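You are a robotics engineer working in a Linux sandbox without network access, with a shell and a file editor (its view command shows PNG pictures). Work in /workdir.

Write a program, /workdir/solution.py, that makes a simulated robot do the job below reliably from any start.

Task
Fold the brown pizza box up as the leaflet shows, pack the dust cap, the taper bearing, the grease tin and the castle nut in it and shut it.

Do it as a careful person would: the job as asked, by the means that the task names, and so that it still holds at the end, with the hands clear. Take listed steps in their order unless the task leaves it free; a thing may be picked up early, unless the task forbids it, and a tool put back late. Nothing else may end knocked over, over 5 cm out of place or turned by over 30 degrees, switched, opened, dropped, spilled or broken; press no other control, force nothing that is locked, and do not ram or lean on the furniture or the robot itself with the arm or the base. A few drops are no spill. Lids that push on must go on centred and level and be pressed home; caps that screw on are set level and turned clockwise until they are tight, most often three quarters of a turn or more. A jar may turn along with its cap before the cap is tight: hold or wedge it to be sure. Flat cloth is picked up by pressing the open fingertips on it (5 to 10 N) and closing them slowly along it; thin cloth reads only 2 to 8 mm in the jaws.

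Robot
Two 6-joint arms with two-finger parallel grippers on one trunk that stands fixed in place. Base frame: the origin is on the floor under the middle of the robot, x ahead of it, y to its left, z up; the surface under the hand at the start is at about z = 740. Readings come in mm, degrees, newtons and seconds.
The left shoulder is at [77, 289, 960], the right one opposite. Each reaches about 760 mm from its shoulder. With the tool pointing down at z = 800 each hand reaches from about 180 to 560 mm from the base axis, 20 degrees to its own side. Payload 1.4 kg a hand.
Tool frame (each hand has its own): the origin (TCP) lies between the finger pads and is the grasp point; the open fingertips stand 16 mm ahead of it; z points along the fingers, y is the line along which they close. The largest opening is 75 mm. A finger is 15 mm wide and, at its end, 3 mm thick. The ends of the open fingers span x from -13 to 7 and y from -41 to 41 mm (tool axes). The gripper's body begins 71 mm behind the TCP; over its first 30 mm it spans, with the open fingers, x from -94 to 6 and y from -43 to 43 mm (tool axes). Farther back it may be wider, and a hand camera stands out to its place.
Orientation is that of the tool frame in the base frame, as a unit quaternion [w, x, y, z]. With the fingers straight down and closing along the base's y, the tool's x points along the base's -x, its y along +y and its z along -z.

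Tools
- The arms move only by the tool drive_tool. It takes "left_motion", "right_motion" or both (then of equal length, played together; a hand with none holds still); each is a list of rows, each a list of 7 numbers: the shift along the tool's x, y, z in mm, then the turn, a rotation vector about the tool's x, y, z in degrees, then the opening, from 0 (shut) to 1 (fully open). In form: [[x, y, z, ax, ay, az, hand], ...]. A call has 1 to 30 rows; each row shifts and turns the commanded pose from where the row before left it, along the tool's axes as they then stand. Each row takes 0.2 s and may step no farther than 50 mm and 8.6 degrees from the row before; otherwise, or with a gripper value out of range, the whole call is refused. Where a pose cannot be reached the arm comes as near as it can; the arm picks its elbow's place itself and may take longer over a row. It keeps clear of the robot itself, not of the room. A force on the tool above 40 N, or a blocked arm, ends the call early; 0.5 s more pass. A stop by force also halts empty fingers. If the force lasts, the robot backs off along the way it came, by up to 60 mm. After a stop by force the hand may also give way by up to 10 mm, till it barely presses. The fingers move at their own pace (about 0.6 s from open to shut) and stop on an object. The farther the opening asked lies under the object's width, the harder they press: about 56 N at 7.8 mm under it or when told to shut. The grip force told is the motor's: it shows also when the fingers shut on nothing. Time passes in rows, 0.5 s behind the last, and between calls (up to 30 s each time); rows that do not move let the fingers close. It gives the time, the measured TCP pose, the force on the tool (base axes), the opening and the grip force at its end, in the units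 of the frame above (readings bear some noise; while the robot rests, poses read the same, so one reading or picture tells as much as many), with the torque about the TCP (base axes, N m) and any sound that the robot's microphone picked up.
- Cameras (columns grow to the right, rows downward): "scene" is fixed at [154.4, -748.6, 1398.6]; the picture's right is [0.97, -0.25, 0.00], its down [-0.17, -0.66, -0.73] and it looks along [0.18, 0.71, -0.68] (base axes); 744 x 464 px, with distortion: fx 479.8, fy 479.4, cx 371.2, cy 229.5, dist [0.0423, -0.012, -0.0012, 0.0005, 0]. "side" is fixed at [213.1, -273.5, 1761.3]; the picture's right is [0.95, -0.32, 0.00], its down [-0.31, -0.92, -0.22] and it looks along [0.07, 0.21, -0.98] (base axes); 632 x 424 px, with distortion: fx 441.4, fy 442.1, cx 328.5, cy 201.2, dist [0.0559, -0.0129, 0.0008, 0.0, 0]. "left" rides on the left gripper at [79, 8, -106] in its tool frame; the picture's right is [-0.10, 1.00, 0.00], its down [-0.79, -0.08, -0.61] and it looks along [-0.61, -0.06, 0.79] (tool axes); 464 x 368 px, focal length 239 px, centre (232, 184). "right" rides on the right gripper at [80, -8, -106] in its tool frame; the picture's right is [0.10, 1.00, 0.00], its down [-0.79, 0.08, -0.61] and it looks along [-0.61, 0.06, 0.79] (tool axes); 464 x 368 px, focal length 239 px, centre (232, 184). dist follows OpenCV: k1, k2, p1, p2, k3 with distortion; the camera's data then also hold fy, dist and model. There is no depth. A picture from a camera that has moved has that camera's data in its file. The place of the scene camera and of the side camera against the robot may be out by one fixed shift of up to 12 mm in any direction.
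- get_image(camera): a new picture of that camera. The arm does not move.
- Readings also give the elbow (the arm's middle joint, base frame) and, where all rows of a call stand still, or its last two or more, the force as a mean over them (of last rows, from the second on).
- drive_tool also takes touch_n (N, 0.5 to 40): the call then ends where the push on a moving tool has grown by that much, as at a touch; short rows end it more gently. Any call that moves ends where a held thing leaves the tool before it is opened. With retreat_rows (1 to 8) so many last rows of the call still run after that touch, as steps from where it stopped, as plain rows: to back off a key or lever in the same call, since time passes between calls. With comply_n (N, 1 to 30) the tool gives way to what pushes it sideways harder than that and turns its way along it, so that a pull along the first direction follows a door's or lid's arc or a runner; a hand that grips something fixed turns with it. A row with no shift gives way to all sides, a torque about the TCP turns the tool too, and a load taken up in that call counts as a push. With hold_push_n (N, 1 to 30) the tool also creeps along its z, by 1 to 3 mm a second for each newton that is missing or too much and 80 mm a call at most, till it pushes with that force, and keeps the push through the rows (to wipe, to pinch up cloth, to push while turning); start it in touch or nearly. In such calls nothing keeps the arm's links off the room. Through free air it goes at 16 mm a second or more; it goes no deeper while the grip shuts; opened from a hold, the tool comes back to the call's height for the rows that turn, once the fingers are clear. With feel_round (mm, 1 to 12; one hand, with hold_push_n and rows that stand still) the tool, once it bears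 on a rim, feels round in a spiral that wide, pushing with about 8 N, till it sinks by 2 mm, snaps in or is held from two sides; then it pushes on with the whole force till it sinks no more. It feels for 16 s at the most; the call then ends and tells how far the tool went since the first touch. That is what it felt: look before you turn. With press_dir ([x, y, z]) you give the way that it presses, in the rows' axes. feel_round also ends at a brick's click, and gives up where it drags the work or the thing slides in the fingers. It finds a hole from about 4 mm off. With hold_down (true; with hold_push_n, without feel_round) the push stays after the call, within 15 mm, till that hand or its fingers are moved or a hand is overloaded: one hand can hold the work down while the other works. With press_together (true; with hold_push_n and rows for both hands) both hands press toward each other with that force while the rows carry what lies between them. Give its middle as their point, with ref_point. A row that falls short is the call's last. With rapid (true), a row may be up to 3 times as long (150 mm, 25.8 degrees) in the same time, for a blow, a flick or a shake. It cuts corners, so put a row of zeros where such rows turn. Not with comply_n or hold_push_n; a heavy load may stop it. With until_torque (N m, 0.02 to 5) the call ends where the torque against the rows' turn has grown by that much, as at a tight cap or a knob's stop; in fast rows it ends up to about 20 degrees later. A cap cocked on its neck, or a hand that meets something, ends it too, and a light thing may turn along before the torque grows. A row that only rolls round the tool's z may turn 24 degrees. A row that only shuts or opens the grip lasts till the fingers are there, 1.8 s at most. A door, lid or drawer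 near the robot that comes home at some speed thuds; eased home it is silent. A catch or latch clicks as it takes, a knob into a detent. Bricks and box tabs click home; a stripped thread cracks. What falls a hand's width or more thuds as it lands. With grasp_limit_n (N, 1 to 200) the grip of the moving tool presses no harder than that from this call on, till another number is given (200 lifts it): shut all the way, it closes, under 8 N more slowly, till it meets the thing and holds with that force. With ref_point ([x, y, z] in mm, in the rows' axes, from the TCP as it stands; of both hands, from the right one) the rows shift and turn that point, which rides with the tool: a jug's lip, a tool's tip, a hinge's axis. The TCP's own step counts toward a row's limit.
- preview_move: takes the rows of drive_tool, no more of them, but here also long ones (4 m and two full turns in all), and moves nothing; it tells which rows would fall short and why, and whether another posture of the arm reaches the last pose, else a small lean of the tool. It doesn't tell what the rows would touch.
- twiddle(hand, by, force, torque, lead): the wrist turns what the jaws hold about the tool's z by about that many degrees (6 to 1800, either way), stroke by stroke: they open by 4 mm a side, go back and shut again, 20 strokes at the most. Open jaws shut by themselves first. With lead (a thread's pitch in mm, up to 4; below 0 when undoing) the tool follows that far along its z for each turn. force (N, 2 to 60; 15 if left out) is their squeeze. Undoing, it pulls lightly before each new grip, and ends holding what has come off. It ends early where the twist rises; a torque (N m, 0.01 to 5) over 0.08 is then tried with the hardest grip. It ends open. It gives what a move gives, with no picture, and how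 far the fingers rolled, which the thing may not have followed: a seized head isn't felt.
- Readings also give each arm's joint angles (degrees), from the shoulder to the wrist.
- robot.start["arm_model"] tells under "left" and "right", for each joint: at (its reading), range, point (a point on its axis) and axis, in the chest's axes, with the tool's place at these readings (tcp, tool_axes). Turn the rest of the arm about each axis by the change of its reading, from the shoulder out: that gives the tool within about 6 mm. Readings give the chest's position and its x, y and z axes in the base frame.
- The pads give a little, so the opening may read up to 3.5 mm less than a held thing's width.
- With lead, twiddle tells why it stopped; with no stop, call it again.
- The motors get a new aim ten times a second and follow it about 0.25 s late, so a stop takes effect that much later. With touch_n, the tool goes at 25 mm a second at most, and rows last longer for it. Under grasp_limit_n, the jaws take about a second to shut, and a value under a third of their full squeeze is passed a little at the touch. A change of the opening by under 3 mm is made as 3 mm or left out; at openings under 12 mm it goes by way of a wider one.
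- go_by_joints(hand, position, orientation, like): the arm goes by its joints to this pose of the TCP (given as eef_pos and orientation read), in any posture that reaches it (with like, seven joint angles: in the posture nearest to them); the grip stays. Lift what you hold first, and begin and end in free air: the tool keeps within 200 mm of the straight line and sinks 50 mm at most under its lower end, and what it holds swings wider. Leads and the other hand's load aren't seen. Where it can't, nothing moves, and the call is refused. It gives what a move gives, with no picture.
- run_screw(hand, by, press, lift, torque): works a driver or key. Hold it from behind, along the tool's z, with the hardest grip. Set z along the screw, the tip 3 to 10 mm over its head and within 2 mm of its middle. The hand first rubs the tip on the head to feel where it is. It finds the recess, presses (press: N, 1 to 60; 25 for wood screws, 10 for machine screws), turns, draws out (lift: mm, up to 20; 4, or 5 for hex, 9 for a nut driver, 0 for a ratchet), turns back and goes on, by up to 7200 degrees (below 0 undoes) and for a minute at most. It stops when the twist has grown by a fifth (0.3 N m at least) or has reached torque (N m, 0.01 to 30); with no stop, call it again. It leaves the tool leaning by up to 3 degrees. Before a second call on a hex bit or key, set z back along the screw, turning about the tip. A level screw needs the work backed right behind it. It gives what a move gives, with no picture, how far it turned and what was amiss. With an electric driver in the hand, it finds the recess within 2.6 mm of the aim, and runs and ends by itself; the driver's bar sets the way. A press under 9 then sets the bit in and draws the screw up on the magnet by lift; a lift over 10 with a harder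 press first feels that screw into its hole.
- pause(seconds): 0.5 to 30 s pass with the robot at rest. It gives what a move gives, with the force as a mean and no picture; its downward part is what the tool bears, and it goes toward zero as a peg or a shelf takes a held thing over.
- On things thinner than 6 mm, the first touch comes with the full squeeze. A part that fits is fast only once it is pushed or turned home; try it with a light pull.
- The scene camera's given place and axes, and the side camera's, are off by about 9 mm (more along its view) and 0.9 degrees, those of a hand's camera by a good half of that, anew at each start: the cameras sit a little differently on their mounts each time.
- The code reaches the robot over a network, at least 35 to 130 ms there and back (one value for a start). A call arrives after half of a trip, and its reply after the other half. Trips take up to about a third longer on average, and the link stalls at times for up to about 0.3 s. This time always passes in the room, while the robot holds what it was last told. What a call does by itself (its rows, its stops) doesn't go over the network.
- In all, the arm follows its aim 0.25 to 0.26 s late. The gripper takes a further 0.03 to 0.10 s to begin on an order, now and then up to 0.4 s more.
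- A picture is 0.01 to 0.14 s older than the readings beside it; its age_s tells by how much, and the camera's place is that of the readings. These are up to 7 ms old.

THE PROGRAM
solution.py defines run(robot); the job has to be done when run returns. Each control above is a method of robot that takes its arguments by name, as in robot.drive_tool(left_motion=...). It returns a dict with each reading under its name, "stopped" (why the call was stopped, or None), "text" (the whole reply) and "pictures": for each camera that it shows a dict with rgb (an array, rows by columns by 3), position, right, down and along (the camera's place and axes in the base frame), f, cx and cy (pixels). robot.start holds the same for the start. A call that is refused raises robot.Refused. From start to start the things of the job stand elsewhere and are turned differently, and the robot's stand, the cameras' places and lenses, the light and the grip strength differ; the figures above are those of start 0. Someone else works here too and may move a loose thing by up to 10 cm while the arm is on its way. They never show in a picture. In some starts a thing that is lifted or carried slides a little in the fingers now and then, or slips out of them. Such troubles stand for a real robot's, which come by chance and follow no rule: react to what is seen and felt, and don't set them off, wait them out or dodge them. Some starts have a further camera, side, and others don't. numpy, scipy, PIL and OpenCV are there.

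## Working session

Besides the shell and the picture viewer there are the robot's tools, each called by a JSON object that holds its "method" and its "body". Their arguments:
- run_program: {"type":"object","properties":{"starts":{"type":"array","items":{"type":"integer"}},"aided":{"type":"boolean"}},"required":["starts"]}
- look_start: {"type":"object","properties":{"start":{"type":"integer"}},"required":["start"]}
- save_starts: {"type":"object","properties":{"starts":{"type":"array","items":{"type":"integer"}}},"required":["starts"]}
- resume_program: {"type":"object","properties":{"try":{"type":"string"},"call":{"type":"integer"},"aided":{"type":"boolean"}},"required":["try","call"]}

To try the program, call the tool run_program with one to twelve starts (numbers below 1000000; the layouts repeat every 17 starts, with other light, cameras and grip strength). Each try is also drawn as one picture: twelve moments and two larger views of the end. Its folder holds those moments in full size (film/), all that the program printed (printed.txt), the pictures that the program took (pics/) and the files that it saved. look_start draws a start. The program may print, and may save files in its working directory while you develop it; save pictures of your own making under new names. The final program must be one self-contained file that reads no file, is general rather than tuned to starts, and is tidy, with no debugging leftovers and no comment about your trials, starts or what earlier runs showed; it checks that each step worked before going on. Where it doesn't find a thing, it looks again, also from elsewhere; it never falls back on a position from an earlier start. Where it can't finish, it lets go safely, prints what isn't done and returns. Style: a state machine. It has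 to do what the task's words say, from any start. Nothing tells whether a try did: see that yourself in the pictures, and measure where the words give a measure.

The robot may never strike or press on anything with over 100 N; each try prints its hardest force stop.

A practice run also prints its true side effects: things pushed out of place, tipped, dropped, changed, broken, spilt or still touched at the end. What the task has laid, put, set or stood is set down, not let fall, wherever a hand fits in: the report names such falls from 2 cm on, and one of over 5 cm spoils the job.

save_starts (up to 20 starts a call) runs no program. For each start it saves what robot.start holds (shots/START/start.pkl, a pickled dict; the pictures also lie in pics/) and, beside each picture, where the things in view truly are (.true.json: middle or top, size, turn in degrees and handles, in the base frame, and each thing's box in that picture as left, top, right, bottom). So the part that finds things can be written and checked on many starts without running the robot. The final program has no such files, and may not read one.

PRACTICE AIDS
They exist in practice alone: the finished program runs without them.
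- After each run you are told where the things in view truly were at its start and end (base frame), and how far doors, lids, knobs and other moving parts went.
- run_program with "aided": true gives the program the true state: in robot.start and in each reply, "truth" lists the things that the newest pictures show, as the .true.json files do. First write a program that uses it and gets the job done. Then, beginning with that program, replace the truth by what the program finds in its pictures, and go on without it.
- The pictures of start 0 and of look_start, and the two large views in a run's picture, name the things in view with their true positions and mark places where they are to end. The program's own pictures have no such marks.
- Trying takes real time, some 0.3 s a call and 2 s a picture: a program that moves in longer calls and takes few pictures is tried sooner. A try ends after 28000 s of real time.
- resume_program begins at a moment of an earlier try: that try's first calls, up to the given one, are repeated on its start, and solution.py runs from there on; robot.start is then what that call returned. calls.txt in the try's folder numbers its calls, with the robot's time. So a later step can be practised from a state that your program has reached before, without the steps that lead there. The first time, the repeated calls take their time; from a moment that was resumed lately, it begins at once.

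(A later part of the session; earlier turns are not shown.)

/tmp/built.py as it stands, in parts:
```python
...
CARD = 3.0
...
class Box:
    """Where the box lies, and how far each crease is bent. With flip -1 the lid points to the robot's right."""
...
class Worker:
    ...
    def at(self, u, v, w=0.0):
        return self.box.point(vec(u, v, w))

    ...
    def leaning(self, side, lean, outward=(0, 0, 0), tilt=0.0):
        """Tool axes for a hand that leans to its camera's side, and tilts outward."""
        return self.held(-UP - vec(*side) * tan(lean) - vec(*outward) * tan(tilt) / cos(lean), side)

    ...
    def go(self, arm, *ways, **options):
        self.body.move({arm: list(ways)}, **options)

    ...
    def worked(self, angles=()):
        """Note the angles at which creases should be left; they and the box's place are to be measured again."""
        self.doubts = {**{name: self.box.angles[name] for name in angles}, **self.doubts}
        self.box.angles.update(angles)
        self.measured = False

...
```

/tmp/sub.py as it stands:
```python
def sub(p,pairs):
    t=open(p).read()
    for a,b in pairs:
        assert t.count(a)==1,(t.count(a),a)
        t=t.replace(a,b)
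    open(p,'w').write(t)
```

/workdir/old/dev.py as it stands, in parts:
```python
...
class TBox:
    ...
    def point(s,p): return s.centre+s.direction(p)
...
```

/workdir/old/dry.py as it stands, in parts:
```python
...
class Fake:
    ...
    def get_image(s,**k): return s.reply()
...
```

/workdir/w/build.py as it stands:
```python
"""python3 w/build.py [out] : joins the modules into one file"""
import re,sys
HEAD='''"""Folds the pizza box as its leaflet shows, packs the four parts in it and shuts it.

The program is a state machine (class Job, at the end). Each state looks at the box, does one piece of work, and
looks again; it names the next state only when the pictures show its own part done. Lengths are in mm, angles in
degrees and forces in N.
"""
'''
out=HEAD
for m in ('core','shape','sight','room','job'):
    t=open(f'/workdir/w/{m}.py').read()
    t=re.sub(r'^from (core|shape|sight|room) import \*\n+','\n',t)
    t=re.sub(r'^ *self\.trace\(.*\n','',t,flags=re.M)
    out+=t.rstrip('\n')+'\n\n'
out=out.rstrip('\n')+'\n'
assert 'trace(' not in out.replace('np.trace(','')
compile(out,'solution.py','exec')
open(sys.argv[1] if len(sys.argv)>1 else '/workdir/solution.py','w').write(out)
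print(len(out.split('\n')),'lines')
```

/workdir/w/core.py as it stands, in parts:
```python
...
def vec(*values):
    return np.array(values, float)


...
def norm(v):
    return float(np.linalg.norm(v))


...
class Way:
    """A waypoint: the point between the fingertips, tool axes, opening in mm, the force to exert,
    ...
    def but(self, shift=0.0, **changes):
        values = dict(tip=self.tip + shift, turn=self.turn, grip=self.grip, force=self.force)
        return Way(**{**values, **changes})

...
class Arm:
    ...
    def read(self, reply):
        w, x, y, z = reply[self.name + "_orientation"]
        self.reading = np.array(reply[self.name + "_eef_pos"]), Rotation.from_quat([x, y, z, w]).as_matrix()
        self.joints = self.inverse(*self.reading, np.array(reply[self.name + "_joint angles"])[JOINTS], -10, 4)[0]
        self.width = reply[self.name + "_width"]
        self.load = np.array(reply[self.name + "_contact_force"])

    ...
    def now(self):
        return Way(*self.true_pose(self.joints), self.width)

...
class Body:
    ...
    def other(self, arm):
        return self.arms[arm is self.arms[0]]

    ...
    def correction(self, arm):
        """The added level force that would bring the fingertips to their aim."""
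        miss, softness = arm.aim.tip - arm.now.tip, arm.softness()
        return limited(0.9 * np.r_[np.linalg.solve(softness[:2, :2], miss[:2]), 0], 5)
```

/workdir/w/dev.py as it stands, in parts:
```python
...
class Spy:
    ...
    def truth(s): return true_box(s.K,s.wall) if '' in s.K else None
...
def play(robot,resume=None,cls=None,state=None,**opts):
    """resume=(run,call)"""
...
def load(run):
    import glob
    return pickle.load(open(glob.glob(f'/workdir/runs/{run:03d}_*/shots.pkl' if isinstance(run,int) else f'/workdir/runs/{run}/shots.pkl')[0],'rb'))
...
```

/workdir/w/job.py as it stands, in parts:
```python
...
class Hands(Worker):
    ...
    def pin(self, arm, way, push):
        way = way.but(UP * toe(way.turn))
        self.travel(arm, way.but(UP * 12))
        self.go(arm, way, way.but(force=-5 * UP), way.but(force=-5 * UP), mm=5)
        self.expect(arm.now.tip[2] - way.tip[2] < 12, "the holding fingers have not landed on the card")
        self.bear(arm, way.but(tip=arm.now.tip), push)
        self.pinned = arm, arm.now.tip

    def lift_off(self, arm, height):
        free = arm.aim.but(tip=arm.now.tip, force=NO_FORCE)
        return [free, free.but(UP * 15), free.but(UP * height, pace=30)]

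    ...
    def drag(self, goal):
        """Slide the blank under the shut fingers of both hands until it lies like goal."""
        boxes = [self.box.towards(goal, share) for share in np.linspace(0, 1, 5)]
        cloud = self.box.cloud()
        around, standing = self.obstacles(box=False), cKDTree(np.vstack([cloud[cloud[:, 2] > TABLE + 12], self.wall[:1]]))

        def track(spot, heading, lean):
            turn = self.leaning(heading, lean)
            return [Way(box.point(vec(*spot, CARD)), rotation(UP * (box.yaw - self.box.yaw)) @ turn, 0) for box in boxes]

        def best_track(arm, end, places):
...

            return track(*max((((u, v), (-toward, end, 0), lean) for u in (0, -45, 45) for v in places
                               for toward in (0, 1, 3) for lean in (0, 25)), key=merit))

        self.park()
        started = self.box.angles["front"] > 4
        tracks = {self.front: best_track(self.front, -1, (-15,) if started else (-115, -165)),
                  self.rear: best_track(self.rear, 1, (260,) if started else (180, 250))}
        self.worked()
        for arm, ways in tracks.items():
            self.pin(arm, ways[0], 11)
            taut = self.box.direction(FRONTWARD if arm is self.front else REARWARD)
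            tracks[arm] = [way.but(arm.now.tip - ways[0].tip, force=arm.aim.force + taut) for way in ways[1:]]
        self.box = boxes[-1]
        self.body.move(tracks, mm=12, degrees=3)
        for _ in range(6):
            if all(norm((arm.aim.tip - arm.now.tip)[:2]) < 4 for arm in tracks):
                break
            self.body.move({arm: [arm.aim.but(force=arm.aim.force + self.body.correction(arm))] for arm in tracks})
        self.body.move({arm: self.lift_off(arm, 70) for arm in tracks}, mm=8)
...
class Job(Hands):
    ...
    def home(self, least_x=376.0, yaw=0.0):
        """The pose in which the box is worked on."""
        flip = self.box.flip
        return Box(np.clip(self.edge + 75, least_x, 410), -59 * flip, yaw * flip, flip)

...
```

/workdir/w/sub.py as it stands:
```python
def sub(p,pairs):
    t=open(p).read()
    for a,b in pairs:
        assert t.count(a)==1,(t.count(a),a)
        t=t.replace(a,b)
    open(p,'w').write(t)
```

```bash
cd /workdir; cat w/dev.py; cat w/room.py
```

```text
"""development harness: records pictures with truth, prints states"""
import pickle, os, traceback, time
from job import *
np.set_printoptions(precision=1,suppress=True,linewidth=200)
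TRUTH={'near':'left side','far':'right side','near wing':'left lid wing','far wing':'right lid wing','flap':'lid flap','near front ear':'left front ear','far front ear':'right front ear','near back ear':'left back ear','far back ear':'right back ear','front':'front wall','top':'wall top','inner':'inner wall','back':'back wall','lid':'lid'}
SHORT={'near':'N','far':'F','near wing':'nw','far wing':'fw','flap':'fl','near front ear':'nf','far front ear':'ff','near back ear':'nb','far back ear':'fb','front':'W','top':'T','inner':'I','back':'B','lid':'L'}
def wrap(d): return (d+180.0)%360.0-180.0
def true_box(K,wall):
    b=K['']; flip=-1 if abs(b['yaw'])>90 else 1; A={}
    for n,t in TRUTH.items():
        if flip<0: t=t.replace('left','X').replace('right','left').replace('X','right')
        A[n]=K.get(t,{}).get('now',0)
    A['back']=wall
    return Box(*b['centre'][:2],wrap(b['yaw']+90*(1-flip)),flip,A)
class Spy:
    def __init__(s,r): s.r=r; s.start=r.start; s.K={}; s.n=0; s.wall=0; s.upd(r.start); s.Refused=r.Refused; s.shots=[]; s.looks=[]; s.points={}; s.tag=''; s.job=None
    def upd(s,r):
        new={t['name'].replace('brown pizza box','').strip():t for t in r.get('truth',[])}; s.K.update(new); s.fresh=set(new)
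        if '' in new:
            b=new['']; loc=lambda p:rotation(-UP*b['yaw'])@(np.array(p)-b['centre'])
            lid=s.K.get('lid',{}).get('now',0); x=vec(51+168*cos(lid),168*sin(lid))
            if 'back wall' in new: s.wall=new['back wall']['now']
            elif 'pivot' in new.get('lid',{}): p=loc(new['lid']['pivot']); s.wall=float(np.degrees(np.arctan2(p[2],p[1]-89)))
            elif 'pivot' in new.get('lid flap',{}): p=loc(new['lid flap']['pivot']); s.wall=float(np.degrees(np.arctan2(p[2],p[1]-89)-np.arctan2(x[1],x[0])))
    def truth(s): return true_box(s.K,s.wall) if '' in s.K else None
    def __getattr__(s,k):
        def f(**kw):
            r=getattr(s.r,k)(**kw); s.n+=1; s.upd(r)
            if k=='get_image' and 'pictures' in r:
                c=kw['camera']; s.shots.append(dict(n=s.n,tag=s.tag,cam=c,shot=r['pictures'][c],reply={a:b for a,b in s.job.body.reply.items() if a not in('pictures','text','truth')},K=dict(s.K),wall=s.wall,errors={a.name:a.errors for a in s.job.body.arms},box=s.job.box and (*s.job.box.centre[:2],s.job.box.yaw,s.job.box.flip,dict(s.job.box.angles))))
            for l in r['text'].split('\n'):
                if any(w in l for w in('sound','click','heard','leant','thud')): print('>'+l[:60],end=' ')
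            return r
        return f
import builtins,job as _job
_job.print=lambda x: builtins.print('\n!'+re.sub(r' \(the readings.*|; the commanded.*|the force on the tool passed its limit','',x)[:170],end=' ')
class Dev(Job):
    """true angles if s.cheat; checkpoints at each state"""
    cheat=True; until=None; verbose=(); PATIENCE=4
    def trace(s,arm,tag='',x=0):
        if s.state in s.verbose or 'all' in s.verbose or any(tag.startswith(v) for v in s.verbose): print(f'{tag}({x:.0f} w{arm.width:.0f} F{arm.load[2]:.0f})',end=' ')
    def measure(s,pictures):
        T=s.robot.truth(); doubts=dict(s.doubts); e=dict(n=s.robot.n,count=len(pictures),prior=(*s.box.centre[:2],s.box.yaw,s.box.flip,dict(s.box.angles)),doubts=doubts,locked=s.locked,table=s.table,state=s.state,K=dict(s.robot.K),wall=s.robot.wall); s.robot.looks.append(e)
        Job.measure(s,pictures); box=s.box; e['result']=(*box.centre[:2],box.yaw,box.flip,dict(box.angles)); out=[f'[{s.robot.n}'+'?'*(not s.measured)]
        if not doubts or 'pose' in s.verbose: out+=[*box.centre[:2].round().astype(int),round(box.yaw)]
        if T:
            g=s.gauge(box,T); names=[n for n in T.angles if (n in doubts and (abs(T.angles[n])>3 or abs(box.angles[n])>3)) or abs(T.angles[n]-box.angles[n])>4]
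            if max(abs(g[0]),abs(g[1]),2*abs(g[2]))>2.9: out.append('e%.0f,%.0f,%.1f'%g)
            out+=[f'{SHORT[n]}{T.angles[n]:.0f}'+(f'{box.angles[n]-T.angles[n]:+.0f}' if abs(box.angles[n]-T.angles[n])>1.9 else '') for n in names]
        else: out+=[f'{SHORT[n]}{box.angles[n]:.0f}' for n in doubts]
        print(*out,end='] '); s.checkpoint()
    def gauge(s,box,T):
        if s.ref is None: return 0,0,0
        B,R=s.ref; return (*(B.local(box.centre)-R.local(T.centre))[:2],box.yaw-B.yaw-T.yaw+R.yaw)
    def calibrate(s,*a):
        s.robot.tag='cal'; Job.calibrate(s,*a); s.robot.tag=''; T=s.robot.truth(); print(f'cal{len(s.calibration.views)}',end=' ')
        if T: s.ref=s.box.changed({}),T
    def find_parts(s):
        s.robot.tag='survey'; Job.find_parts(s); s.robot.tag=''; print('edge',round(s.edge),'foot',round(s.wall[:,0].min()),*[s.perr(n) for n in PARTS],end=' ')
    def perr(s,n):
        if s.ref is None or n not in s.robot.K: return ''
        B,R=s.ref; return n.split()[1][:3]+'%.0f,%.0f'%tuple((B.local(s.parts[n])-R.local(np.array(s.robot.K[n]['centre'])))[:2])
    def locate(s,n):
        s.robot.tag='part'; Job.locate(s,n); s.robot.tag=''; print(s.perr(n),end=' ')
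    def checkpoint(s):
        r=s.robot; s.robot=s.body.robot=None; keep={k:v for k,v in s.__dict__.items() if k not in s.STATES}; keep['pictures']=[]; keep.pop('setbacks')
        r.points[r.n]=pickle.dumps((keep,s.state,r.K,r.wall)); s.robot=s.body.robot=r
    def wrapped(s,name):
        def f():
            if name!=s.state: print(f'\n#{s.robot.n} {name} t{s.body.reply["time"]:.0f}',end=' ',flush=True)
            s.state=name
            if name==s.until: return 'done'
            s.checkpoint()
            return getattr(type(s),name)(s)
        return f
def play(robot,resume=None,cls=None,state=None,**opts):
    """resume=(run,call)"""
    spy=Spy(robot); cls=cls or Dev; first='finding'
    if resume:
        D=load(resume[0]); j=cls.__new__(cls); keep,first,spy.K,spy.wall=pickle.loads(D['points'][resume[1]]); j.__dict__.update(keep); spy.n=resume[1]; spy.start=D['start']; j.robot=j.body.robot=spy
        for k in('cheat','until','verbose'): j.__dict__.pop(k,None)
    else: j=cls(spy); j.ref=None; j.last={}
    j.setbacks=(Trouble,robot.Refused)
    j.__dict__.update(opts); j.state=None; spy.job=j; t=time.process_time()
    for name in j.STATES: setattr(j,name,j.wrapped(name))
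    try: j.run(state or first)
    except Exception as e: print('\nERR',repr(e)[:300],[(f.name,f.lineno) for f in traceback.extract_tb(e.__traceback__)][1:])
    print(f'\nend #{spy.n} t{j.body.reply["time"]:.0f} cpu{time.process_time()-t:.0f}')
    for e in spy.shots: e['shot']=dict(e['shot'])
    pickle.dump(dict(start=spy.start,shots=spy.shots,looks=spy.looks,points=spy.points),open('shots.pkl','wb'))
def load(run):
    import glob
    return pickle.load(open(glob.glob(f'/workdir/runs/{run:03d}_*/shots.pkl' if isinstance(run,int) else f'/workdir/runs/{run}/shots.pkl')[0],'rb'))
def picture(D,e,errors=None):
    if e['cam'] in('scene','side'): return Picture(e['shot'])
    a=Arm(D['start'],e['cam']); a.errors=(errors or e['errors'])[e['cam']]; a.read(e['reply']); P=Picture(e['shot'],a)
    b=Arm(D['start'],'left' if e['cam']=='right' else 'right'); b.errors=(errors or e['errors'])[b.name]; b.read(e['reply']); P.hide(b.balls(b.now,b.joints)[0]); return P
from sight import *

# ------------------------------------------------------- moving and looking

PARTS = {"dust cap": "steel", "taper bearing": "steel", "grease tin": "red", "castle nut": "brass"}

# Views of the table for the left hand: the camera's x and y, those of the place it faces, and the hand's heading.
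SURVEY = ((190, 200, 290, 200, -0.7), (360, 200, 580, 200, -0.7), (360, 320, 690, 220, -0.7), (360, 320, 690, 420, -0.7),
          (190, 320, 410, 320, 0))
SECOND_SURVEY = ((190, 80, 290, 80, -0.7), (360, 200, 690, 100, -0.7), (360, 320, 690, 320, 0), (190, 440, 290, 440, 0.7),
                 (190, 200, 410, 300, -0.7))


def wall_points(ys, feet, lean, top):
    return np.array([(foot + lean * height, y, TABLE + height) for y, foot in zip(ys, feet) for height in range(0, top, 12)])


def first_best(choices, merit, enough):
    """The first choice whose merit is enough, or else the best."""
    best = None
    for choice in choices:
        value = merit(choice)
        if value >= enough:
            return choice
        best = (value, choice) if best is None or value > best[0] else best
    return best[1]


class Worker:
    """Knows what is in the room, gets the hands about in it, and looks at it."""

    def __init__(self, robot):
        self.robot, self.body = robot, Body(robot)
        self.calibration = Calibration(self.body.arms)
        self.box, self.doubts, self.locked, self.measured = None, {}, (), False
        self.parts, self.pictures = {}, []
        self.edge = self.table = self.not_table = None
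        self.wall = wall_points(np.arange(-700, 700, 12), np.full(120, 530), 0.33, 270)  # kept off until the table is mapped

    @staticmethod
    def expect(holds, otherwise):
        if not holds:
            raise Trouble(otherwise)

    # ---- the box's frame
    @property
    def front(self):
        """The arm on the side of the front wall."""
        return self.body.arms[self.box.flip > 0]

    @property
    def rear(self):
        return self.body.other(self.front)

    def at(self, u, v, w=0.0):
        return self.box.point(vec(u, v, w))

    def held(self, z, x):
        return axes(self.box.direction(z), self.box.direction(x))

    def leaning(self, side, lean, outward=(0, 0, 0), tilt=0.0):
        """Tool axes for a hand that leans to its camera's side, and tilts outward."""
        return self.held(-UP - vec(*side) * tan(lean) - vec(*outward) * tan(tilt) / cos(lean), side)

    # ---- moving
    def go(self, arm, *ways, **options):
        self.body.move({arm: list(ways)}, **options)

    def obstacles(self, box=True, but=None):
        """Points on the things that a hand must keep clear of."""
        held = [arm.holds for arm in self.body.arms]
        parts = [place + vec(24 * cos(a), 24 * sin(a), 18) for name, place in self.parts.items()
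                 if name != but and name not in held for a in range(0, 360, 30)]
        return cKDTree(np.vstack([self.wall, *parts, *([self.box.cloud()] if self.box and box else [])]))

    def gap(self, arm, ways, obstacles):
        """How near the hand comes, along waypoints, to the obstacles or the other hand."""
        other = self.body.other(arm)
        theirs, joints, least = other.balls(other.aim, other.aim_joints)[0], arm.aim_joints * vec(1, 1, 1, 1, 1, 0), 99.0
        for way in ways:
            balls, joints = arm.balls(way, joints)
            apart = np.linalg.norm(balls[:, None, :3] - theirs[:, :3], axis=2) - theirs[:, 3]
            least = min(least, (np.minimum(obstacles.query(balls[:, :3])[0], apart.min(1)) - balls[:, 3]).min())
        return least

    def route(self, arm, way, clear):
        """Up, across and down to a waypoint, as low as is safe, if need be by way of the hand's resting place."""
        start, obstacles, best = arm.aim.but(force=NO_FORCE), self.obstacles(), (-np.inf, [])
        for stops in ([], [self.rest(arm)]):
            for more_up, more_down in ((0, 0), (30, 30), (90, 0), (0, 90), (70, 70), (120, 120), (170, 170)):
                lifted = start.but(UP * max(0.0, TABLE + clear + more_up - start.tip[2]))
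                above = way.but(UP * max(0.0, TABLE + clear + more_down - way.tip[2]))
                legs = [lifted, *stops, above]
                path = [lifted, *[step.but(grip=way.grip) for a, b in zip(legs, legs[1:]) for step in arm.swing(a, b)]]
                safety = min(3 * arm.leeway(path[1:]), self.gap(arm, path[1:-1], obstacles), 12.0)
                if safety > best[0] + 0.5:
                    best = safety, path
                if safety == 12.0:
                    break
            if best[0] > 6:
                break
        self.expect(best[0] > 0, f"the {arm.name} hand finds no free way to {way.tip.round()}")
        above = best[1][-1].tip[2] - way.tip[2]
        return best[1] + [way.but(UP * min(above, 12.0)), way.but(pace=4)] * bool(above > 0)

    def travel(self, arm, way, clear=70.0):
        self.go(arm, *self.route(arm, way, clear))

    def rest(self, arm):
        return Way(vec(290, arm.side * 340, TABLE + 200), axes(-UP, vec(-1, 0.5 * arm.side, 0)), arm.aim.grip)

    def resting(self, arm):
        return norm(arm.aim.tip - self.rest(arm).tip) < 5

    def park(self, *arms):
        """Bring the given hands, or all empty ones, to their resting places."""
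        for arm in arms or [arm for arm in self.body.arms if not arm.holds]:
            if not self.resting(arm):
                self.travel(arm, self.rest(arm).but(grip=0))

    # ---- looking
    def picture(self, camera):
        """A new picture from a hand's camera, or from a fixed one given by its name."""
        arm = None if isinstance(camera, str) else camera
        name = arm.name if arm else camera
        picture = Picture(self.robot.get_image(camera=name)["pictures"][name], arm)
        if arm:
            other = self.body.other(arm)
            picture.hide(other.balls(other.now, other.joints)[0])
        return picture

    def view(self, arm, target, *choices, aside=26):
        """A picture of target, which lies aside degrees off the fingers' direction. Each choice is a place for the
        camera and the side of the hand that it is on; the first is taken for which there is room, or one near it."""
        ways, obstacles = [], self.obstacles()
        for nearer, inward in ((0, 0), (20, 0), (-25, 0), (0, 40), (45, 0), (0, 80), (45, 80), (0, 140), (45, 140), (45, 200)):
            for eye, side in choices:
                eye = eye + inward * unit((arm.points[0] - eye) * LEVEL)
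                sight = unit(target - eye)
                outward = unit(side - sight * (side @ sight))
                turn = axes(sight * cos(aside) + outward * sin(aside), outward)
                ways.append(Way(eye + nearer * sight - turn @ arm.mount[0], turn, 0))
        return self.picture_from(arm, first_best(ways, lambda way: min(3 * arm.leeway([way]), self.gap(arm, [way], obstacles)), 20))

    def picture_from(self, arm, way):
        self.go(arm, *self.route(arm, way, 70.0), way, way)
        return self.picture(arm)

    def find_blank(self):
        """Search all pictures for the flat blank, whichever way its lid points."""
        self.park()
        cameras = [name for name in ("scene", "side") if name in self.robot.start["pictures"]]
        pictures = [self.picture(camera) for camera in cameras]
        for views in (SURVEY[:1], SECOND_SURVEY[:2]):
            pictures += self.survey(views)
            box, score, _ = max((spot_blank(pictures, flip) for flip in (1, -1)), key=lambda found: found[2])
            if score > 0.4:
                return box
        raise Trouble("the blank is not to be seen")

    def varied_views(self, arm, count, margin):
        """Poses as varied as those of the work, from which the hand's camera sees much of the blank."""
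        chance, obstacles, ways = np.random.default_rng(int(self.body.reply["time"])), self.obstacles(), []
        lens = Picture(self.robot.start["pictures"][arm.name], arm)
        for _ in range(4000):
            tip = vec(chance.uniform(260, 460), arm.side * chance.uniform(-90, 300), TABLE + chance.uniform(50 + margin, 200))
            heading = arm.side * chance.uniform(-45, 110)
            way = Way(tip, axes(vec(*chance.uniform(-0.7, 0.7, 2), -1), vec(-cos(heading), sin(heading), 0)), 0)
            if 3 * arm.leeway([way]) < margin or self.gap(arm, [way], obstacles) < margin:
                continue
            lens.eye, lens.turn = way.tip + way.turn @ arm.mount[0], way.turn @ arm.mount[1]
            if np.isfinite(lens.sample(lens.tone, lens.project(self.box.outline(lens.eye)[2])[None])).sum() > 130:
                ways.append(way)
            if len(ways) == count:
                break
        return sorted(ways, key=lambda way: way.turn[1, 0] * arm.side)

    def calibrate(self, count, margin):
        """Show each camera the flat blank from several poses; the first arm looks again last, in case the blank was
        moved meanwhile."""
        first, second = self.body.arms
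        self.park()
        self.calibration.begin(self.box)
        added = []
        for arm, views in ((first, count - 2), (second, count), (first, 2)):
            for way in self.varied_views(arm, views, margin):
                added.append(self.calibration.add(arm, self.picture_from(arm, way)))
                self.box = self.calibration.places[-1].changed({})
                for each in self.body.arms:
                    each.aim = Way(*each.true_pose(each.aim_joints), each.aim.grip)
            self.park(arm)
        good = self.calibration.solve()[len(self.calibration.views) - sum(added):] < 3
        agreed = good.sum() >= max(1.4 * count, 0.85 * len(good)) and any(added[-2:]) and good[-1]
        if not agreed:
            self.calibration.forget()
        self.expect(agreed, "the views of the blank do not agree")
        self.measured = True

    def survey(self, views):
        """Pictures of the table from both hands."""
        pictures = []
        for arm in self.body.arms:
            pictures += [self.view(arm, vec(to_x, arm.side * to_y, TABLE),
                                   (vec(x, arm.side * y, TABLE + 370), vec(-1, arm.side * heading, 0)))
                         for x, y, to_x, to_y, heading in views]
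            self.park(arm)
        return pictures

    def things(self, pictures, low=(130, -640), high=(780, 640)):
        return gather([spot for picture in pictures for spot in spot_parts(picture, self.box, low, high)])

    def find_parts(self):
        """Find the four parts, the table's near edge, and what stands at its back."""
        pictures = []
        for views in (SURVEY, SECOND_SURVEY):
            pictures += self.survey(views)
            things, parts = self.things(pictures), {}
            for colour in set(PARTS.values()):
                names = [name for name in PARTS if PARTS[name] == colour]
                alike = sorted([thing for thing in things if thing[0] == colour][:len(names)], key=lambda thing: thing[2])
                parts.update({name: thing[1] for name, thing in zip(names, alike)})
            if len(parts) == len(PARTS):
                self.parts = parts
                return self.map_table(pictures)
        raise Trouble("not all four parts are to be seen")

    def map_table(self, pictures):
        points = grid((90, -720), (900, 720), 6, TABLE)
        bare = np.any([np.abs(picture.sample(picture.tone, picture.plan_view(points, 2))) < TABLE_TONE
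                       for picture in pictures], 0)
        first = (bare.mean(1) > 0.3).argmax()
        bare |= cKDTree(self.box.cloud()).query(points)[0] < 16
        bare |= cKDTree(list(self.parts.values())).query(points)[0] < 54
        bare = ndimage.binary_closing(bare, iterations=2)
        bare[:first] = False
        feet = points[first + 40 + bare[first + 40:].argmin(0), 0, 0]
        inside, broad = np.abs(points[0, :, 1]) < 600, ndimage.grey_closing(feet, 45)
        narrow = inside & (feet < broad - 20)
        self.edge, self.not_table = points[first, 0, 0] + 8, cKDTree(points[~bare])
        self.wall = np.vstack([wall_points(points[0, inside, 1], broad[inside], 0.33, 270),
                               *wall_points(points[0, narrow, 1], feet[narrow], 0, 150)])
        rim = np.c_[np.minimum(feet[inside] - 15, 700), points[0, inside, 1:]]
        self.table = np.vstack([rim, rim[::-1] * vec(0, 1, 1) + vec(self.edge + 10, 0, 0)])

    def sight_part(self, name, pictures, reach):
        """Tells whether the pictures show the part within reach of where it was, and notes its place."""
        was, others = self.parts[name], [place for other, place in self.parts.items() if other != name]
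        low, high = np.maximum(was[:2] - reach, (self.edge - 60, -700)), np.minimum(was[:2] + reach, (800, 700))
        for colour, place, _ in self.things(pictures, low, high):
            likely = colour == PARTS[name] or norm(place - was) < 25 or self.box.contains(place, 10)
            if likely and all(norm(place - other) > 35 for other in others):
                self.parts[name] = place
                return True
        return False

    def worked(self, angles=()):
        """Note the angles at which creases should be left; they and the box's place are to be measured again."""
        self.doubts = {**{name: self.box.angles[name] for name in angles}, **self.doubts}
        self.box.angles.update(angles)
        self.measured = False

    def box_views(self):
        """For each view: the arm, the camera's place, and the place it faces."""
        raised = self.box.angles["back"] + self.box.angles["lid"]
        if 3 < raised < 160:
            along_lid = vec(130, 30) + 400 * slope(np.clip(raised + 3, 44, 66))
            return [(self.rear, (-190, 200, 320), (0, 200, 80)), (self.rear, (-130, 410, 320), (0, 190, 80)),
                    (self.rear, (20, *along_lid), (0, 200, 90)), (self.front, (-80, -220, 300), (0, 40, 30))]
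        return [(self.front, (40, -240, 280), (0, -50, 20)), (self.front, (-130, -200, 290), (0, -50, 20)),
                (self.rear, (-110, 220, 290), (0, 20, 20)), (self.rear, (40, 240, 270), (0, 0, 20))]

    def look(self):
        """Measure where the box lies and how far its creases are bent."""
        for _ in range(3):
            if self.measured:
                return
            pictures = [self.picture(arm) for arm in self.body.arms if arm.holds]
            free = sorted((arm for arm in self.body.arms if not arm.holds), key=self.resting)
            for other in free[1:]:
                self.park(other)
            for arm in free:
                pictures += [self.view(arm, self.at(*target), (self.at(*eye), self.at(*eye[:2]) - self.at(*target[:2])))
                             for hand, eye, target in self.box_views() if hand is arm]
                self.park(arm)
            self.measure(pictures)
        self.expect(self.measured, "the box is not as expected")

    def measure(self, pictures):
        self.pictures, sighting = pictures, Sighting(pictures, self.table)
        box = sighting.measure(self.box, self.doubts, self.locked)
        if sighting.share(box) < 0.85:
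            found = max((search(self.box, picture, 130, 40, 10) for picture in pictures), key=lambda found: found[1])[0]
            box = max(box, sighting.measure(found, self.doubts, self.locked), key=sighting.share)
        self.measured = sighting.share(box) > 0.8 and norm(box.centre - self.box.centre) < 45
        self.box = box
        if self.measured:
            self.doubts = {}
        else:
            self.worked({name: angle for name, angle in box.angles.items() if name not in self.locked})
```

```bash
cd /workdir; cat w/x82.py; cat > w/x86.py <<'EOF'
from dev import *
class X(Dev):
    def show(s,tag):
        T=s.robot.truth()
        print(tag,'box',T.centre[:2].round(1),round(T.yaw,1),*[f'{a.name[0]} miss{(a.aim.tip-a.now.tip).round(1)} F{a.load.round(0)} ask{a.aim.force.round(0)}' for a in s.body.arms])
    def placing(s):
        mv=s.body.move
        def move(*a,**k):
            mv(*a,**k)
            if s.showing: s.robot.get_image(camera='scene'); s.show('')
        s.showing=False; s.checkpoint=lambda:None
        s.body.move=move
        s.showing=True
        s.drag(s.home())
        s.showing=False
        return 'done'
EOF
cat > solution.py <<'EOF'
import sys; sys.path.insert(0,'/workdir/w')
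from x86 import *
def run(robot): play(robot, resume=('085_start37',186), cls=X, state='placing')
EOF
```

```text
from dev import *
class X(Dev):
    fine=False
    def go(s,arm,*ways,**o):
        if not s.fine: return Dev.go(s,arm,*ways,**o)
        for w in ways:
            Dev.go(s,arm,w,**o); s.peek()
    def peek(s):
        r=s.robot.get_image(camera='scene'); s.frames.append(r['pictures']['scene']['rgb']); r=s.robot.get_image(camera='side'); T=s.robot.truth(); K=s.robot.K
        print(f"B{T.angles['back']:.0f} L{T.angles['lid']:.0f} y{K['']['centre'][1]:.0f} a{K['']['yaw']:.0f} t{s.box.local(s.rear.now.tip)[1:].round()}",end=' | ')
    def shutting(s):
        s.frames=[]; s.body.take(s.robot.r.start)
        for a in s.body.arms: a.settle(0)
        s.box=Box(392,-60,-2.1,1,{**s.box.angles,'back':-1,'lid':27,'flap':58})
        s.peek(); back,lid=s.get_under_lid(168); s.peek(); s.fine=True
        s.lift_lid(back,lid,168,70)
        pickle.dump(s.frames,open('frames.pkl','wb')); return 'done'
    def recover(s,*a): pass
```

{"method": "resume_program", "body": {"try": "085_start37", "call": 186, "aided": true}}

```text
start 37: the program ran to its end; ended at 418 s after 26 calls; force stops 0; side effects: none; picture: runs/086_start37/film.png
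truly, at the start (base frame, mm): brown pizza box middle [530.0, -97.0, 741.0], turned 21.0 degrees; dust cap middle [521.0, -421.0, 749.0], turned -79.0 degrees; brown pizza box inside top [530.0, -95.0, 743.0], turned 21.0 degrees; taper bearing middle [678.0, -329.0, 749.0], turned 164.0 degrees; grease tin middle [432.0, 371.0, 749.0], turned -6.0 degrees; castle nut middle [602.0, 299.0, 749.0], turned 162.0 degrees; brown pizza box left lid wing middle [356.0, 80.0, 741.0], turned to 0.0 degrees (shut 90.0, open 0.0); brown pizza box left side middle [428.0, -136.0, 741.0], turned to 0.0 degrees (shut 90.0, open 0.0); brown pizza box lid flap middle [412.0, 210.0, 741.0], turned to 0.0 degrees (shut 90.0, open 0.0); brown pizza box left front ear middle [470.0, -243.0, 741.0], turned to -0.0 degrees (shut 90.0, open 0.0); brown pizza box lid middle [450.0, 113.0, 741.0], turned to 0.0 degrees (shut 90.0, open 0.0); brown pizza box left back ear middle [387.0, -30.0, 741.0], turned to 0.0 degrees (shut 90.0, open 0.0); brown pizza box front wall middle [572.0, -204.0, 741.0], turned to -0.0 degrees (shut 90.0, open 0.0); brown pizza box back wall middle [489.0, 10.0, 741.0], turned to -0.0 degrees (shut 90.0, open 0.0); brown pizza box wall top middle [582.0, -231.0, 741.0], turned to -0.0 degrees (shut 90.0, open 0.0); brown pizza box right lid wing middle [541.0, 151.0, 741.0], turned to 0.0 degrees (shut 90.0, open 0.0)
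truly, at the end (base frame, mm): brown pizza box middle [418.0, -65.0, 742.0], turned 8.0 degrees; dust cap middle [521.0, -421.0, 749.0], turned -79.0 degrees; brown pizza box inside top [418.0, -63.0, 743.0], turned 8.0 degrees; taper bearing middle [377.0, -420.0, 749.0], turned 145.0 degrees; grease tin middle [374.0, 401.0, 750.0], turned 1.0 degrees; castle nut middle [465.0, 430.0, 749.0], turned 168.0 degrees; brown pizza box lid flap middle [372.0, 261.0, 742.0], turned to 0.1 degrees (shut 90.0, open 0.0); brown pizza box left front ear middle [326.0, -194.0, 742.0], turned to 0.0 degrees (shut 90.0, open 0.0); brown pizza box inner wall middle [442.0, -236.0, 742.0], turned to -0.0 degrees (shut 90.0, open 0.0); brown pizza box left lid wing middle [288.0, 146.0, 742.0], turned to 0.1 degrees (shut 90.0, open 0.0); brown pizza box wall top middle [438.0, -207.0, 742.0], turned to 0.1 degrees (shut 90.0, open 0.0); brown pizza box lid middle [387.0, 157.0, 741.0], turned to 0.0 degrees (shut 90.0, open 0.0); brown pizza box front wall middle [434.0, -179.0, 741.0], turned to 0.0 degrees (shut 90.0, open 0.0); brown pizza box right lid wing middle [485.0, 174.0, 742.0], turned to 0.1 degrees (shut 90.0, open 0.0); brown pizza box left side middle [309.0, -80.0, 742.0], turned to 0.0 degrees (shut 90.0, open 0.0); brown pizza box right front ear middle [542.0, -164.0, 742.0], turned to 0.0 degrees (shut 90.0, open 0.0)
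truly, parts that move: brown pizza box left lid wing turns from 90 (shut) to 0 (open) degrees: 0 at the start, 0 to 0.1 on the way, 0.1 at the end; brown pizza box left side turns from 90 (shut) to 0 (open) degrees: 0 at the start, 0 to 0 on the way, 0 at the end; brown pizza box lid flap turns from 90 (shut) to 0 (open) degrees: 0 at the start, 0 to 0.1 on the way, 0.1 at the end; brown pizza box left front ear turns from 90 (shut) to 0 (open) degrees: -0 at the start, -0 to -0 on the way, 0 at the end; brown pizza box lid turns from 90 (shut) to 0 (open) degrees: 0 at the start, 0 to 0.1 on the way, 0 at the end; brown pizza box left back ear turns from 90 (shut) to 0 (open) degrees: 0 at the start, 0 to 0 on the way, 0 at the end; brown pizza box front wall turns from 90 (shut) to 0 (open) degrees: -0 at the start, -0 to -0 on the way, 0 at the end; brown pizza box back wall turns from 90 (shut) to 0 (open) degrees: -0 at the start, -0.1 to -0 on the way, -0 at the end

#186 placing t386  box [428. -67.] 10.0 l miss[-0.6  1.5  1.9] F[ 2. -0.  0.] ask[0. 0. 0.] r miss[ 1.2 -0.4 -1.1] F[-1.  0.  2.] ask[0. 0. 0.]
 box [428. -67.] 10.0 l miss[-0.6  1.5  1.9] F[ 1.  0. -0.] ask[0. 0. 0.] r miss[ 3.6 -1.4  2.1] F[3. 1. 4.] ask[ 0.  0. -5.]
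 box [428. -67.] 10.0 l miss[-0.6  1.4  1.9] F[ 1. -1.  0.] ask[0. 0. 0.] r miss[ 1.  -0.5  1. ] F[ 5.  1. 11.] ask[  0.   0. -11.]
 box [428. -67.] 10.0 l miss[ 0.5  0.2 -0.8] F[1. 1. 2.] ask[0. 0. 0.] r miss[ 1.  -0.4  1. ] F[ 2.  0. 10.] ask[  0.   0. -11.]
 box [428. -67.] 10.0 l miss[ 1.3 -0.1  2. ] F[-4.  2.  2.] ask[ 0.  0. -5.] r miss[ 1.  -0.4  1. ] F[ 2.  1. 10.] ask[  0.   0. -11.]
 box [428. -67.] 10.0 l miss[ 0.3 -0.   1.3] F[-1.  0. 12.] ask[  0.   0. -11.] r miss[ 0.9 -0.4  1.1] F[2. 1. 9.] ask[  0.   0. -11.]
 box [425. -66.] 9.0 l miss[-4.7  5.4  0.4] F[-2. -2. 13.] ask[ -0.   1. -11.] r miss[-21.8  -1.2   0.1] F[6. 0. 7.] ask[  0.  -1. -11.]
 box [423. -66.] 9.0 l miss[-3.8  4.3  0.1] F[ 2. -5. 15.] ask[ -1.   2. -11.] r miss[-14.8  -1.1   1.6] F[ 6.  0. 11.] ask[ -5.  -0. -11.]
 box [420. -66.] 8.0 l miss[-3.2  2.8  0.2] F[ 2. -6. 14.] ask[ -2.   3. -11.] r miss[-6.8 -1.7  2. ] F[10.  2. 12.] ask[ -8.  -0. -11.]
 box [419. -65.] 8.0 l miss[-1.8  2.1  0.5] F[ 2. -5. 15.] ask[ -3.   4. -11.] r miss[-4.  -2.   2.1] F[ 8.  1. 14.] ask[-10.  -0. -11.]
 box [418. -65.] 8.0 l miss[-1.9  2.   0.2] F[-1. -4. 14.] ask[ -3.   5. -11.] r miss[-2.7 -1.5  2.2] F[ 8.  2. 14.] ask[-11.  -1. -11.]
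 box [418. -65.] 8.0 l miss[1.9 0.9 3.4] F[ 1. -0. -2.] ask[0. 0. 0.] r miss[0.5 0.4 0.4] F[ 1.  0. -3.] ask[0. 0. 0.]

!The box is folded, packed and shut. 
end #212 t418 cpu1
```

```bash
cd /workdir; for d in runs/07[3-9]_* runs/08[05]_*; do python3 - "$d" <<'EOF'
import re,sys
t=open(sys.argv[1]+'/printed.txt').read()
l=[x for x in t.split('\n') if ' placing ' in x]
if l: print(sys.argv[1][5:], re.findall(r'edge (\d+)',t), re.findall(r'\[\d+\?? (\d+ -?\d+ -?\d+)',l[0]))
EOF
done
```

```text
073_start17 ['158'] ['437 -33 13', '389 -55 4']
073_start20 ['302'] ['520 -95 21', '408 -68 7', '392 -65 3', '383 -62 1']
073_start28 ['266'] ['513 -52 12', '397 43 1', '384 54 -1']
074_start18 ['254'] ['501 105 -22', '397 -31 -4', '383 -51 0']
074_start19 ['170'] ['307 6 6', '366 -54 1']
074_start21 ['272'] ['468 3 27', '401 46 8', '385 56 2']
074_start23 ['218'] ['422 -183 19', '393 -92 6', '384 -71 2', '381 -65 1']
077_start22 ['212'] ['387 -23 24', '382 -56 5', '378 -58 2']
077_start25 ['176'] ['308 133 7', '365 -14 3', '376 -51 2']
077_start27 ['182'] ['295 0 19', '364 -52 6', '369 -55 4']
077_start29 ['254'] ['483 20 -11', '399 -43 -3', '386 -53 -1']
078_start30 ['266'] ['392 -111 7', '381 -72 2', '379 -67 1']
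078_start31 ['266'] ['407 -97 -20', '382 -63 -6', '376 -60 -2']
078_start32 ['224'] ['436 33 8', '388 -46 2', '381 -55 2']
078_start33 ['158'] ['404 -96 -11', '379 -66 -3']
080_start34 ['158'] ['438 -33 13', '390 -55 4', '381 -57 2']
080_start36 ['170'] ['307 5 6', '361 -49 2', '373 -58 0']
085_start37 ['302'] ['520 -95 21', '432 -68 14', '417 -65 10', '406 -63 8', '401 -62 7', '398 -62 6', '396 -62 6', '395 -61 5', '393 -61 5', '390 -60 4']
085_start39 ['212'] ['385 -22 24', '383 -51 9', '379 -57 4']
085_start41 ['188'] ['452 -50 0', '392 -57 0', '383 -57 0']
085_start43 ['170'] ['343 172 11', '368 88 6', '373 64 2']
```

```bash
cd /workdir; python3 - <<'EOF'
exec(open('/workdir/w/sub.py').read())
sub('/workdir/w/job.py',[
('''        self.worked()
        for arm, ways in tracks.items():
            self.pin(arm, ways[0], 11)
''','''        lengths = {arm: norm(ways[-1].tip - ways[0].tip) + 5 for arm, ways in tracks.items()}
        self.worked()
        for arm, ways in tracks.items():
            self.pin(arm, ways[0], 6 + 11 * lengths[arm] / max(lengths.values()))
'''),
('''        """Slide the blank under the shut fingers of both hands until it lies like goal."""''',
'''        """Slide the blank under the shut fingers of both hands until it lies like goal.
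        The hand with the longer way presses harder, and the blank turns about the other."""'''),
])
EOF
```

```text
(no output)
```

{"method": "resume_program", "body": {"try": "085_start37", "call": 186, "aided": true}}

```text
start 37: the program ran to its end; ended at 419 s after 28 calls; force stops 0; side effects: none; picture: runs/087_start37/film.png
truly, at the start (base frame, mm): brown pizza box middle [530.0, -97.0, 741.0], turned 21.0 degrees; dust cap middle [521.0, -421.0, 749.0], turned -79.0 degrees; brown pizza box inside top [530.0, -95.0, 743.0], turned 21.0 degrees; taper bearing middle [678.0, -329.0, 749.0], turned 164.0 degrees; grease tin middle [432.0, 371.0, 749.0], turned -6.0 degrees; castle nut middle [602.0, 299.0, 749.0], turned 162.0 degrees; brown pizza box left lid wing middle [356.0, 80.0, 741.0], turned to 0.0 degrees (shut 90.0, open 0.0); brown pizza box left side middle [428.0, -136.0, 741.0], turned to 0.0 degrees (shut 90.0, open 0.0); brown pizza box lid flap middle [412.0, 210.0, 741.0], turned to 0.0 degrees (shut 90.0, open 0.0); brown pizza box left front ear middle [470.0, -243.0, 741.0], turned to -0.0 degrees (shut 90.0, open 0.0); brown pizza box lid middle [450.0, 113.0, 741.0], turned to 0.0 degrees (shut 90.0, open 0.0); brown pizza box left back ear middle [387.0, -30.0, 741.0], turned to 0.0 degrees (shut 90.0, open 0.0); brown pizza box front wall middle [572.0, -204.0, 741.0], turned to -0.0 degrees (shut 90.0, open 0.0); brown pizza box back wall middle [489.0, 10.0, 741.0], turned to -0.0 degrees (shut 90.0, open 0.0); brown pizza box wall top middle [582.0, -231.0, 741.0], turned to -0.0 degrees (shut 90.0, open 0.0); brown pizza box right lid wing middle [541.0, 151.0, 741.0], turned to 0.0 degrees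 (shut 90.0, open 0.0)
truly, at the end (base frame, mm): brown pizza box middle [407.0, -63.0, 742.0], turned 6.0 degrees; dust cap middle [521.0, -421.0, 749.0], turned -79.0 degrees; brown pizza box inside top [407.0, -62.0, 743.0], turned 6.0 degrees; taper bearing middle [377.0, -420.0, 749.0], turned 145.0 degrees; grease tin middle [374.0, 401.0, 750.0], turned 1.0 degrees; castle nut middle [465.0, 430.0, 749.0], turned 168.0 degrees; brown pizza box lid flap middle [375.0, 264.0, 742.0], turned to 0.1 degrees (shut 90.0, open 0.0); brown pizza box left front ear middle [310.0, -189.0, 742.0], turned to 0.0 degrees (shut 90.0, open 0.0); brown pizza box inner wall middle [424.0, -235.0, 742.0], turned to -0.0 degrees (shut 90.0, open 0.0); brown pizza box wall top middle [421.0, -206.0, 742.0], turned to 0.1 degrees (shut 90.0, open 0.0); brown pizza box left lid wing middle [286.0, 153.0, 742.0], turned to 0.1 degrees (shut 90.0, open 0.0); brown pizza box lid middle [385.0, 160.0, 741.0], turned to 0.1 degrees (shut 90.0, open 0.0); brown pizza box front wall middle [419.0, -178.0, 741.0], turned to 0.0 degrees (shut 90.0, open 0.0); brown pizza box right lid wing middle [484.0, 173.0, 742.0], turned to 0.1 degrees (shut 90.0, open 0.0); brown pizza box left side middle [298.0, -74.0, 742.0], turned to 0.0 degrees (shut 90.0, open 0.0); brown pizza box right front ear middle [528.0, -167.0, 742.0], turned to 0.0 degrees (shut 90.0, open 0.0)
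truly, parts that move: brown pizza box left lid wing turns from 90 (shut) to 0 (open) degrees: 0 at the start, 0 to 0.1 on the way, 0.1 at the end; brown pizza box left side turns from 90 (shut) to 0 (open) degrees: 0 at the start, 0 to 0 on the way, 0 at the end; brown pizza box lid flap turns from 90 (shut) to 0 (open) degrees: 0 at the start, 0 to 0.1 on the way, 0.1 at the end; brown pizza box left front ear turns from 90 (shut) to 0 (open) degrees: -0 at the start, -0 to -0 on the way, 0 at the end; brown pizza box lid turns from 90 (shut) to 0 (open) degrees: 0 at the start, 0 to 0.1 on the way, 0.1 at the end; brown pizza box left back ear turns from 90 (shut) to 0 (open) degrees: 0 at the start, 0 to 0 on the way, 0 at the end; brown pizza box front wall turns from 90 (shut) to 0 (open) degrees: -0 at the start, -0 to -0 on the way, 0 at the end; brown pizza box back wall turns from 90 (shut) to 0 (open) degrees: -0 at the start, -0.1 to -0 on the way, -0.1 at the end

#186 placing t386  box [428. -67.] 10.0 l miss[-0.6  1.5  1.9] F[ 2. -0.  0.] ask[0. 0. 0.] r miss[ 1.2 -0.8 -0.7] F[-3. -1.  2.] ask[0. 0. 0.]
 box [428. -67.] 10.0 l miss[-0.6  1.5  1.9] F[ 1.  0. -0.] ask[0. 0. 0.] r miss[ 3.5 -1.5  2.2] F[2. 1. 5.] ask[ 0.  0. -5.]
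 box [428. -67.] 10.0 l miss[-0.6  1.4  1.9] F[ 1. -1.  0.] ask[0. 0. 0.] r miss[ 1.8 -0.8  1.6] F[ 4.  0. 15.] ask[  0.   0. -17.]
 box [428. -67.] 10.0 l miss[ 1.2  0.4 -0.7] F[1. 1. 2.] ask[0. 0. 0.] r miss[ 1.8 -0.6  1.6] F[ 2.  0. 15.] ask[  0.   0. -17.]
 box [428. -67.] 10.0 l miss[1.6 0.1 2. ] F[-4.  2.  2.] ask[ 0.  0. -5.] r miss[ 1.8 -0.6  1.6] F[ 2.  0. 15.] ask[  0.   0. -17.]
 box [428. -67.] 10.0 l miss[0.4 0.  1. ] F[ 3. -2. 10.] ask[ 0.  0. -9.] r miss[ 1.8 -0.6  1.7] F[ 2.  0. 15.] ask[  0.   0. -17.]
 box [422. -65.] 9.0 l miss[-4.7  4.6  0.2] F[ 3. -5. 12.] ask[-0.  1. -9.] r miss[-29.3  -0.8   0.7] F[ 8. -1. 11.] ask[  0.  -1. -17.]
 box [419. -64.] 8.0 l miss[-2.8  2.6  0.1] F[ 1. -3. 12.] ask[-1.  2. -9.] r miss[-20.3  -2.    1.8] F[ 8. -3. 13.] ask[ -5.  -0. -17.]
 box [415. -64.] 7.0 l miss[-1.5  1.5  0.1] F[ 4. -6. 13.] ask[-2.  3. -9.] r miss[-13.1  -3.    2.2] F[ 7. -1. 16.] ask[-10.  -0. -17.]
 box [412. -63.] 7.0 l miss[-0.2  0.5  0.5] F[-1. -3. 11.] ask[-2.  3. -9.] r miss[-8.1 -3.1  2.7] F[10.  1. 20.] ask[-13.  -0. -17.]
 box [410. -63.] 6.0 l miss[0.3 0.1 0.4] F[-0. -3. 11.] ask[-2.  3. -9.] r miss[-4.1 -2.7  2.9] F[ 9.  2. 22.] ask[-15.  -1. -17.]
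 box [408. -63.] 6.0 l miss[0.6 0.1 0.2] F[-1. -3. 11.] ask[-2.  3. -9.] r miss[-0.8 -2.3  4.2] F[ 8.  2. 21.] ask[-15.  -2. -17.]
 box [407. -63.] 6.0 l miss[1.1 1.3 1.8] F[-0. -0. -3.] ask[0. 0. 0.] r miss[1.4 0.4 1.2] F[ 0. -1. -2.] ask[0. 0. 0.]

!The box is folded, packed and shut. 
end #214 t419 cpu1
```

```bash
cd /workdir; cat > w/x86.py <<'EOF'
from dev import *
class X(Dev):
    def true(s):
        s.robot.get_image(camera='scene'); return s.robot.truth()
    def placing(s):
        s.checkpoint=lambda:None
        arm=s.front
        for name,heading,lean,tilt,grip,push,v in [('vert',(0,-1,0),0,0,0,15,-115),('lean25',(0,-1,0),25,0,0,15,-115),('leanx',(-3,-1,0),25,0,0,15,-115),('vertx',(-3,-1,0),0,0,0,15,-115),('open',(0,-1,0),0,0,40,15,-115),('tilt+',(0,-1,0),0,12,0,15,-115),('tilt-',(0,-1,0),0,-12,0,15,-115),('inner',(0,-1,0),0,0,0,15,-165)]:
            out=[]
            for d in (-35,35):
                T=s.true(); s.box=Box(*(T.centre[:2]+vec(-11,2)*(s.ref is not None)*0),T.yaw,1)
                try:
                    way=Way(s.at(0,v,CARD),s.leaning(heading,lean,(1,0,0),tilt),grip)
                    s.pin(arm,way,push); a=arm.now.tip
                    s.go(arm,way.but(arm.now.tip-way.tip+vec(d,0,0),force=arm.aim.force),mm=12)
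                    for _ in range(6):
                        if norm((arm.aim.tip-arm.now.tip)[:2])<4: break
                        s.go(arm,arm.aim.but(force=arm.aim.force+s.body.correction(arm)))
                    b=arm.now.tip; F=arm.load.round()
                    s.go(arm,*s.lift_off(arm,40),mm=8)
                    U=s.true(); out.append(f'{(U.point(vec(0,v,0))-T.point(vec(0,v,0)))[0]:.0f}/{(b-a)[0]:.0f} F{F}')
                except Trouble as e: out.append(str(e)[:40])
            print(name,*out)
        return 'done'
EOF
```

```text
(no output)
```

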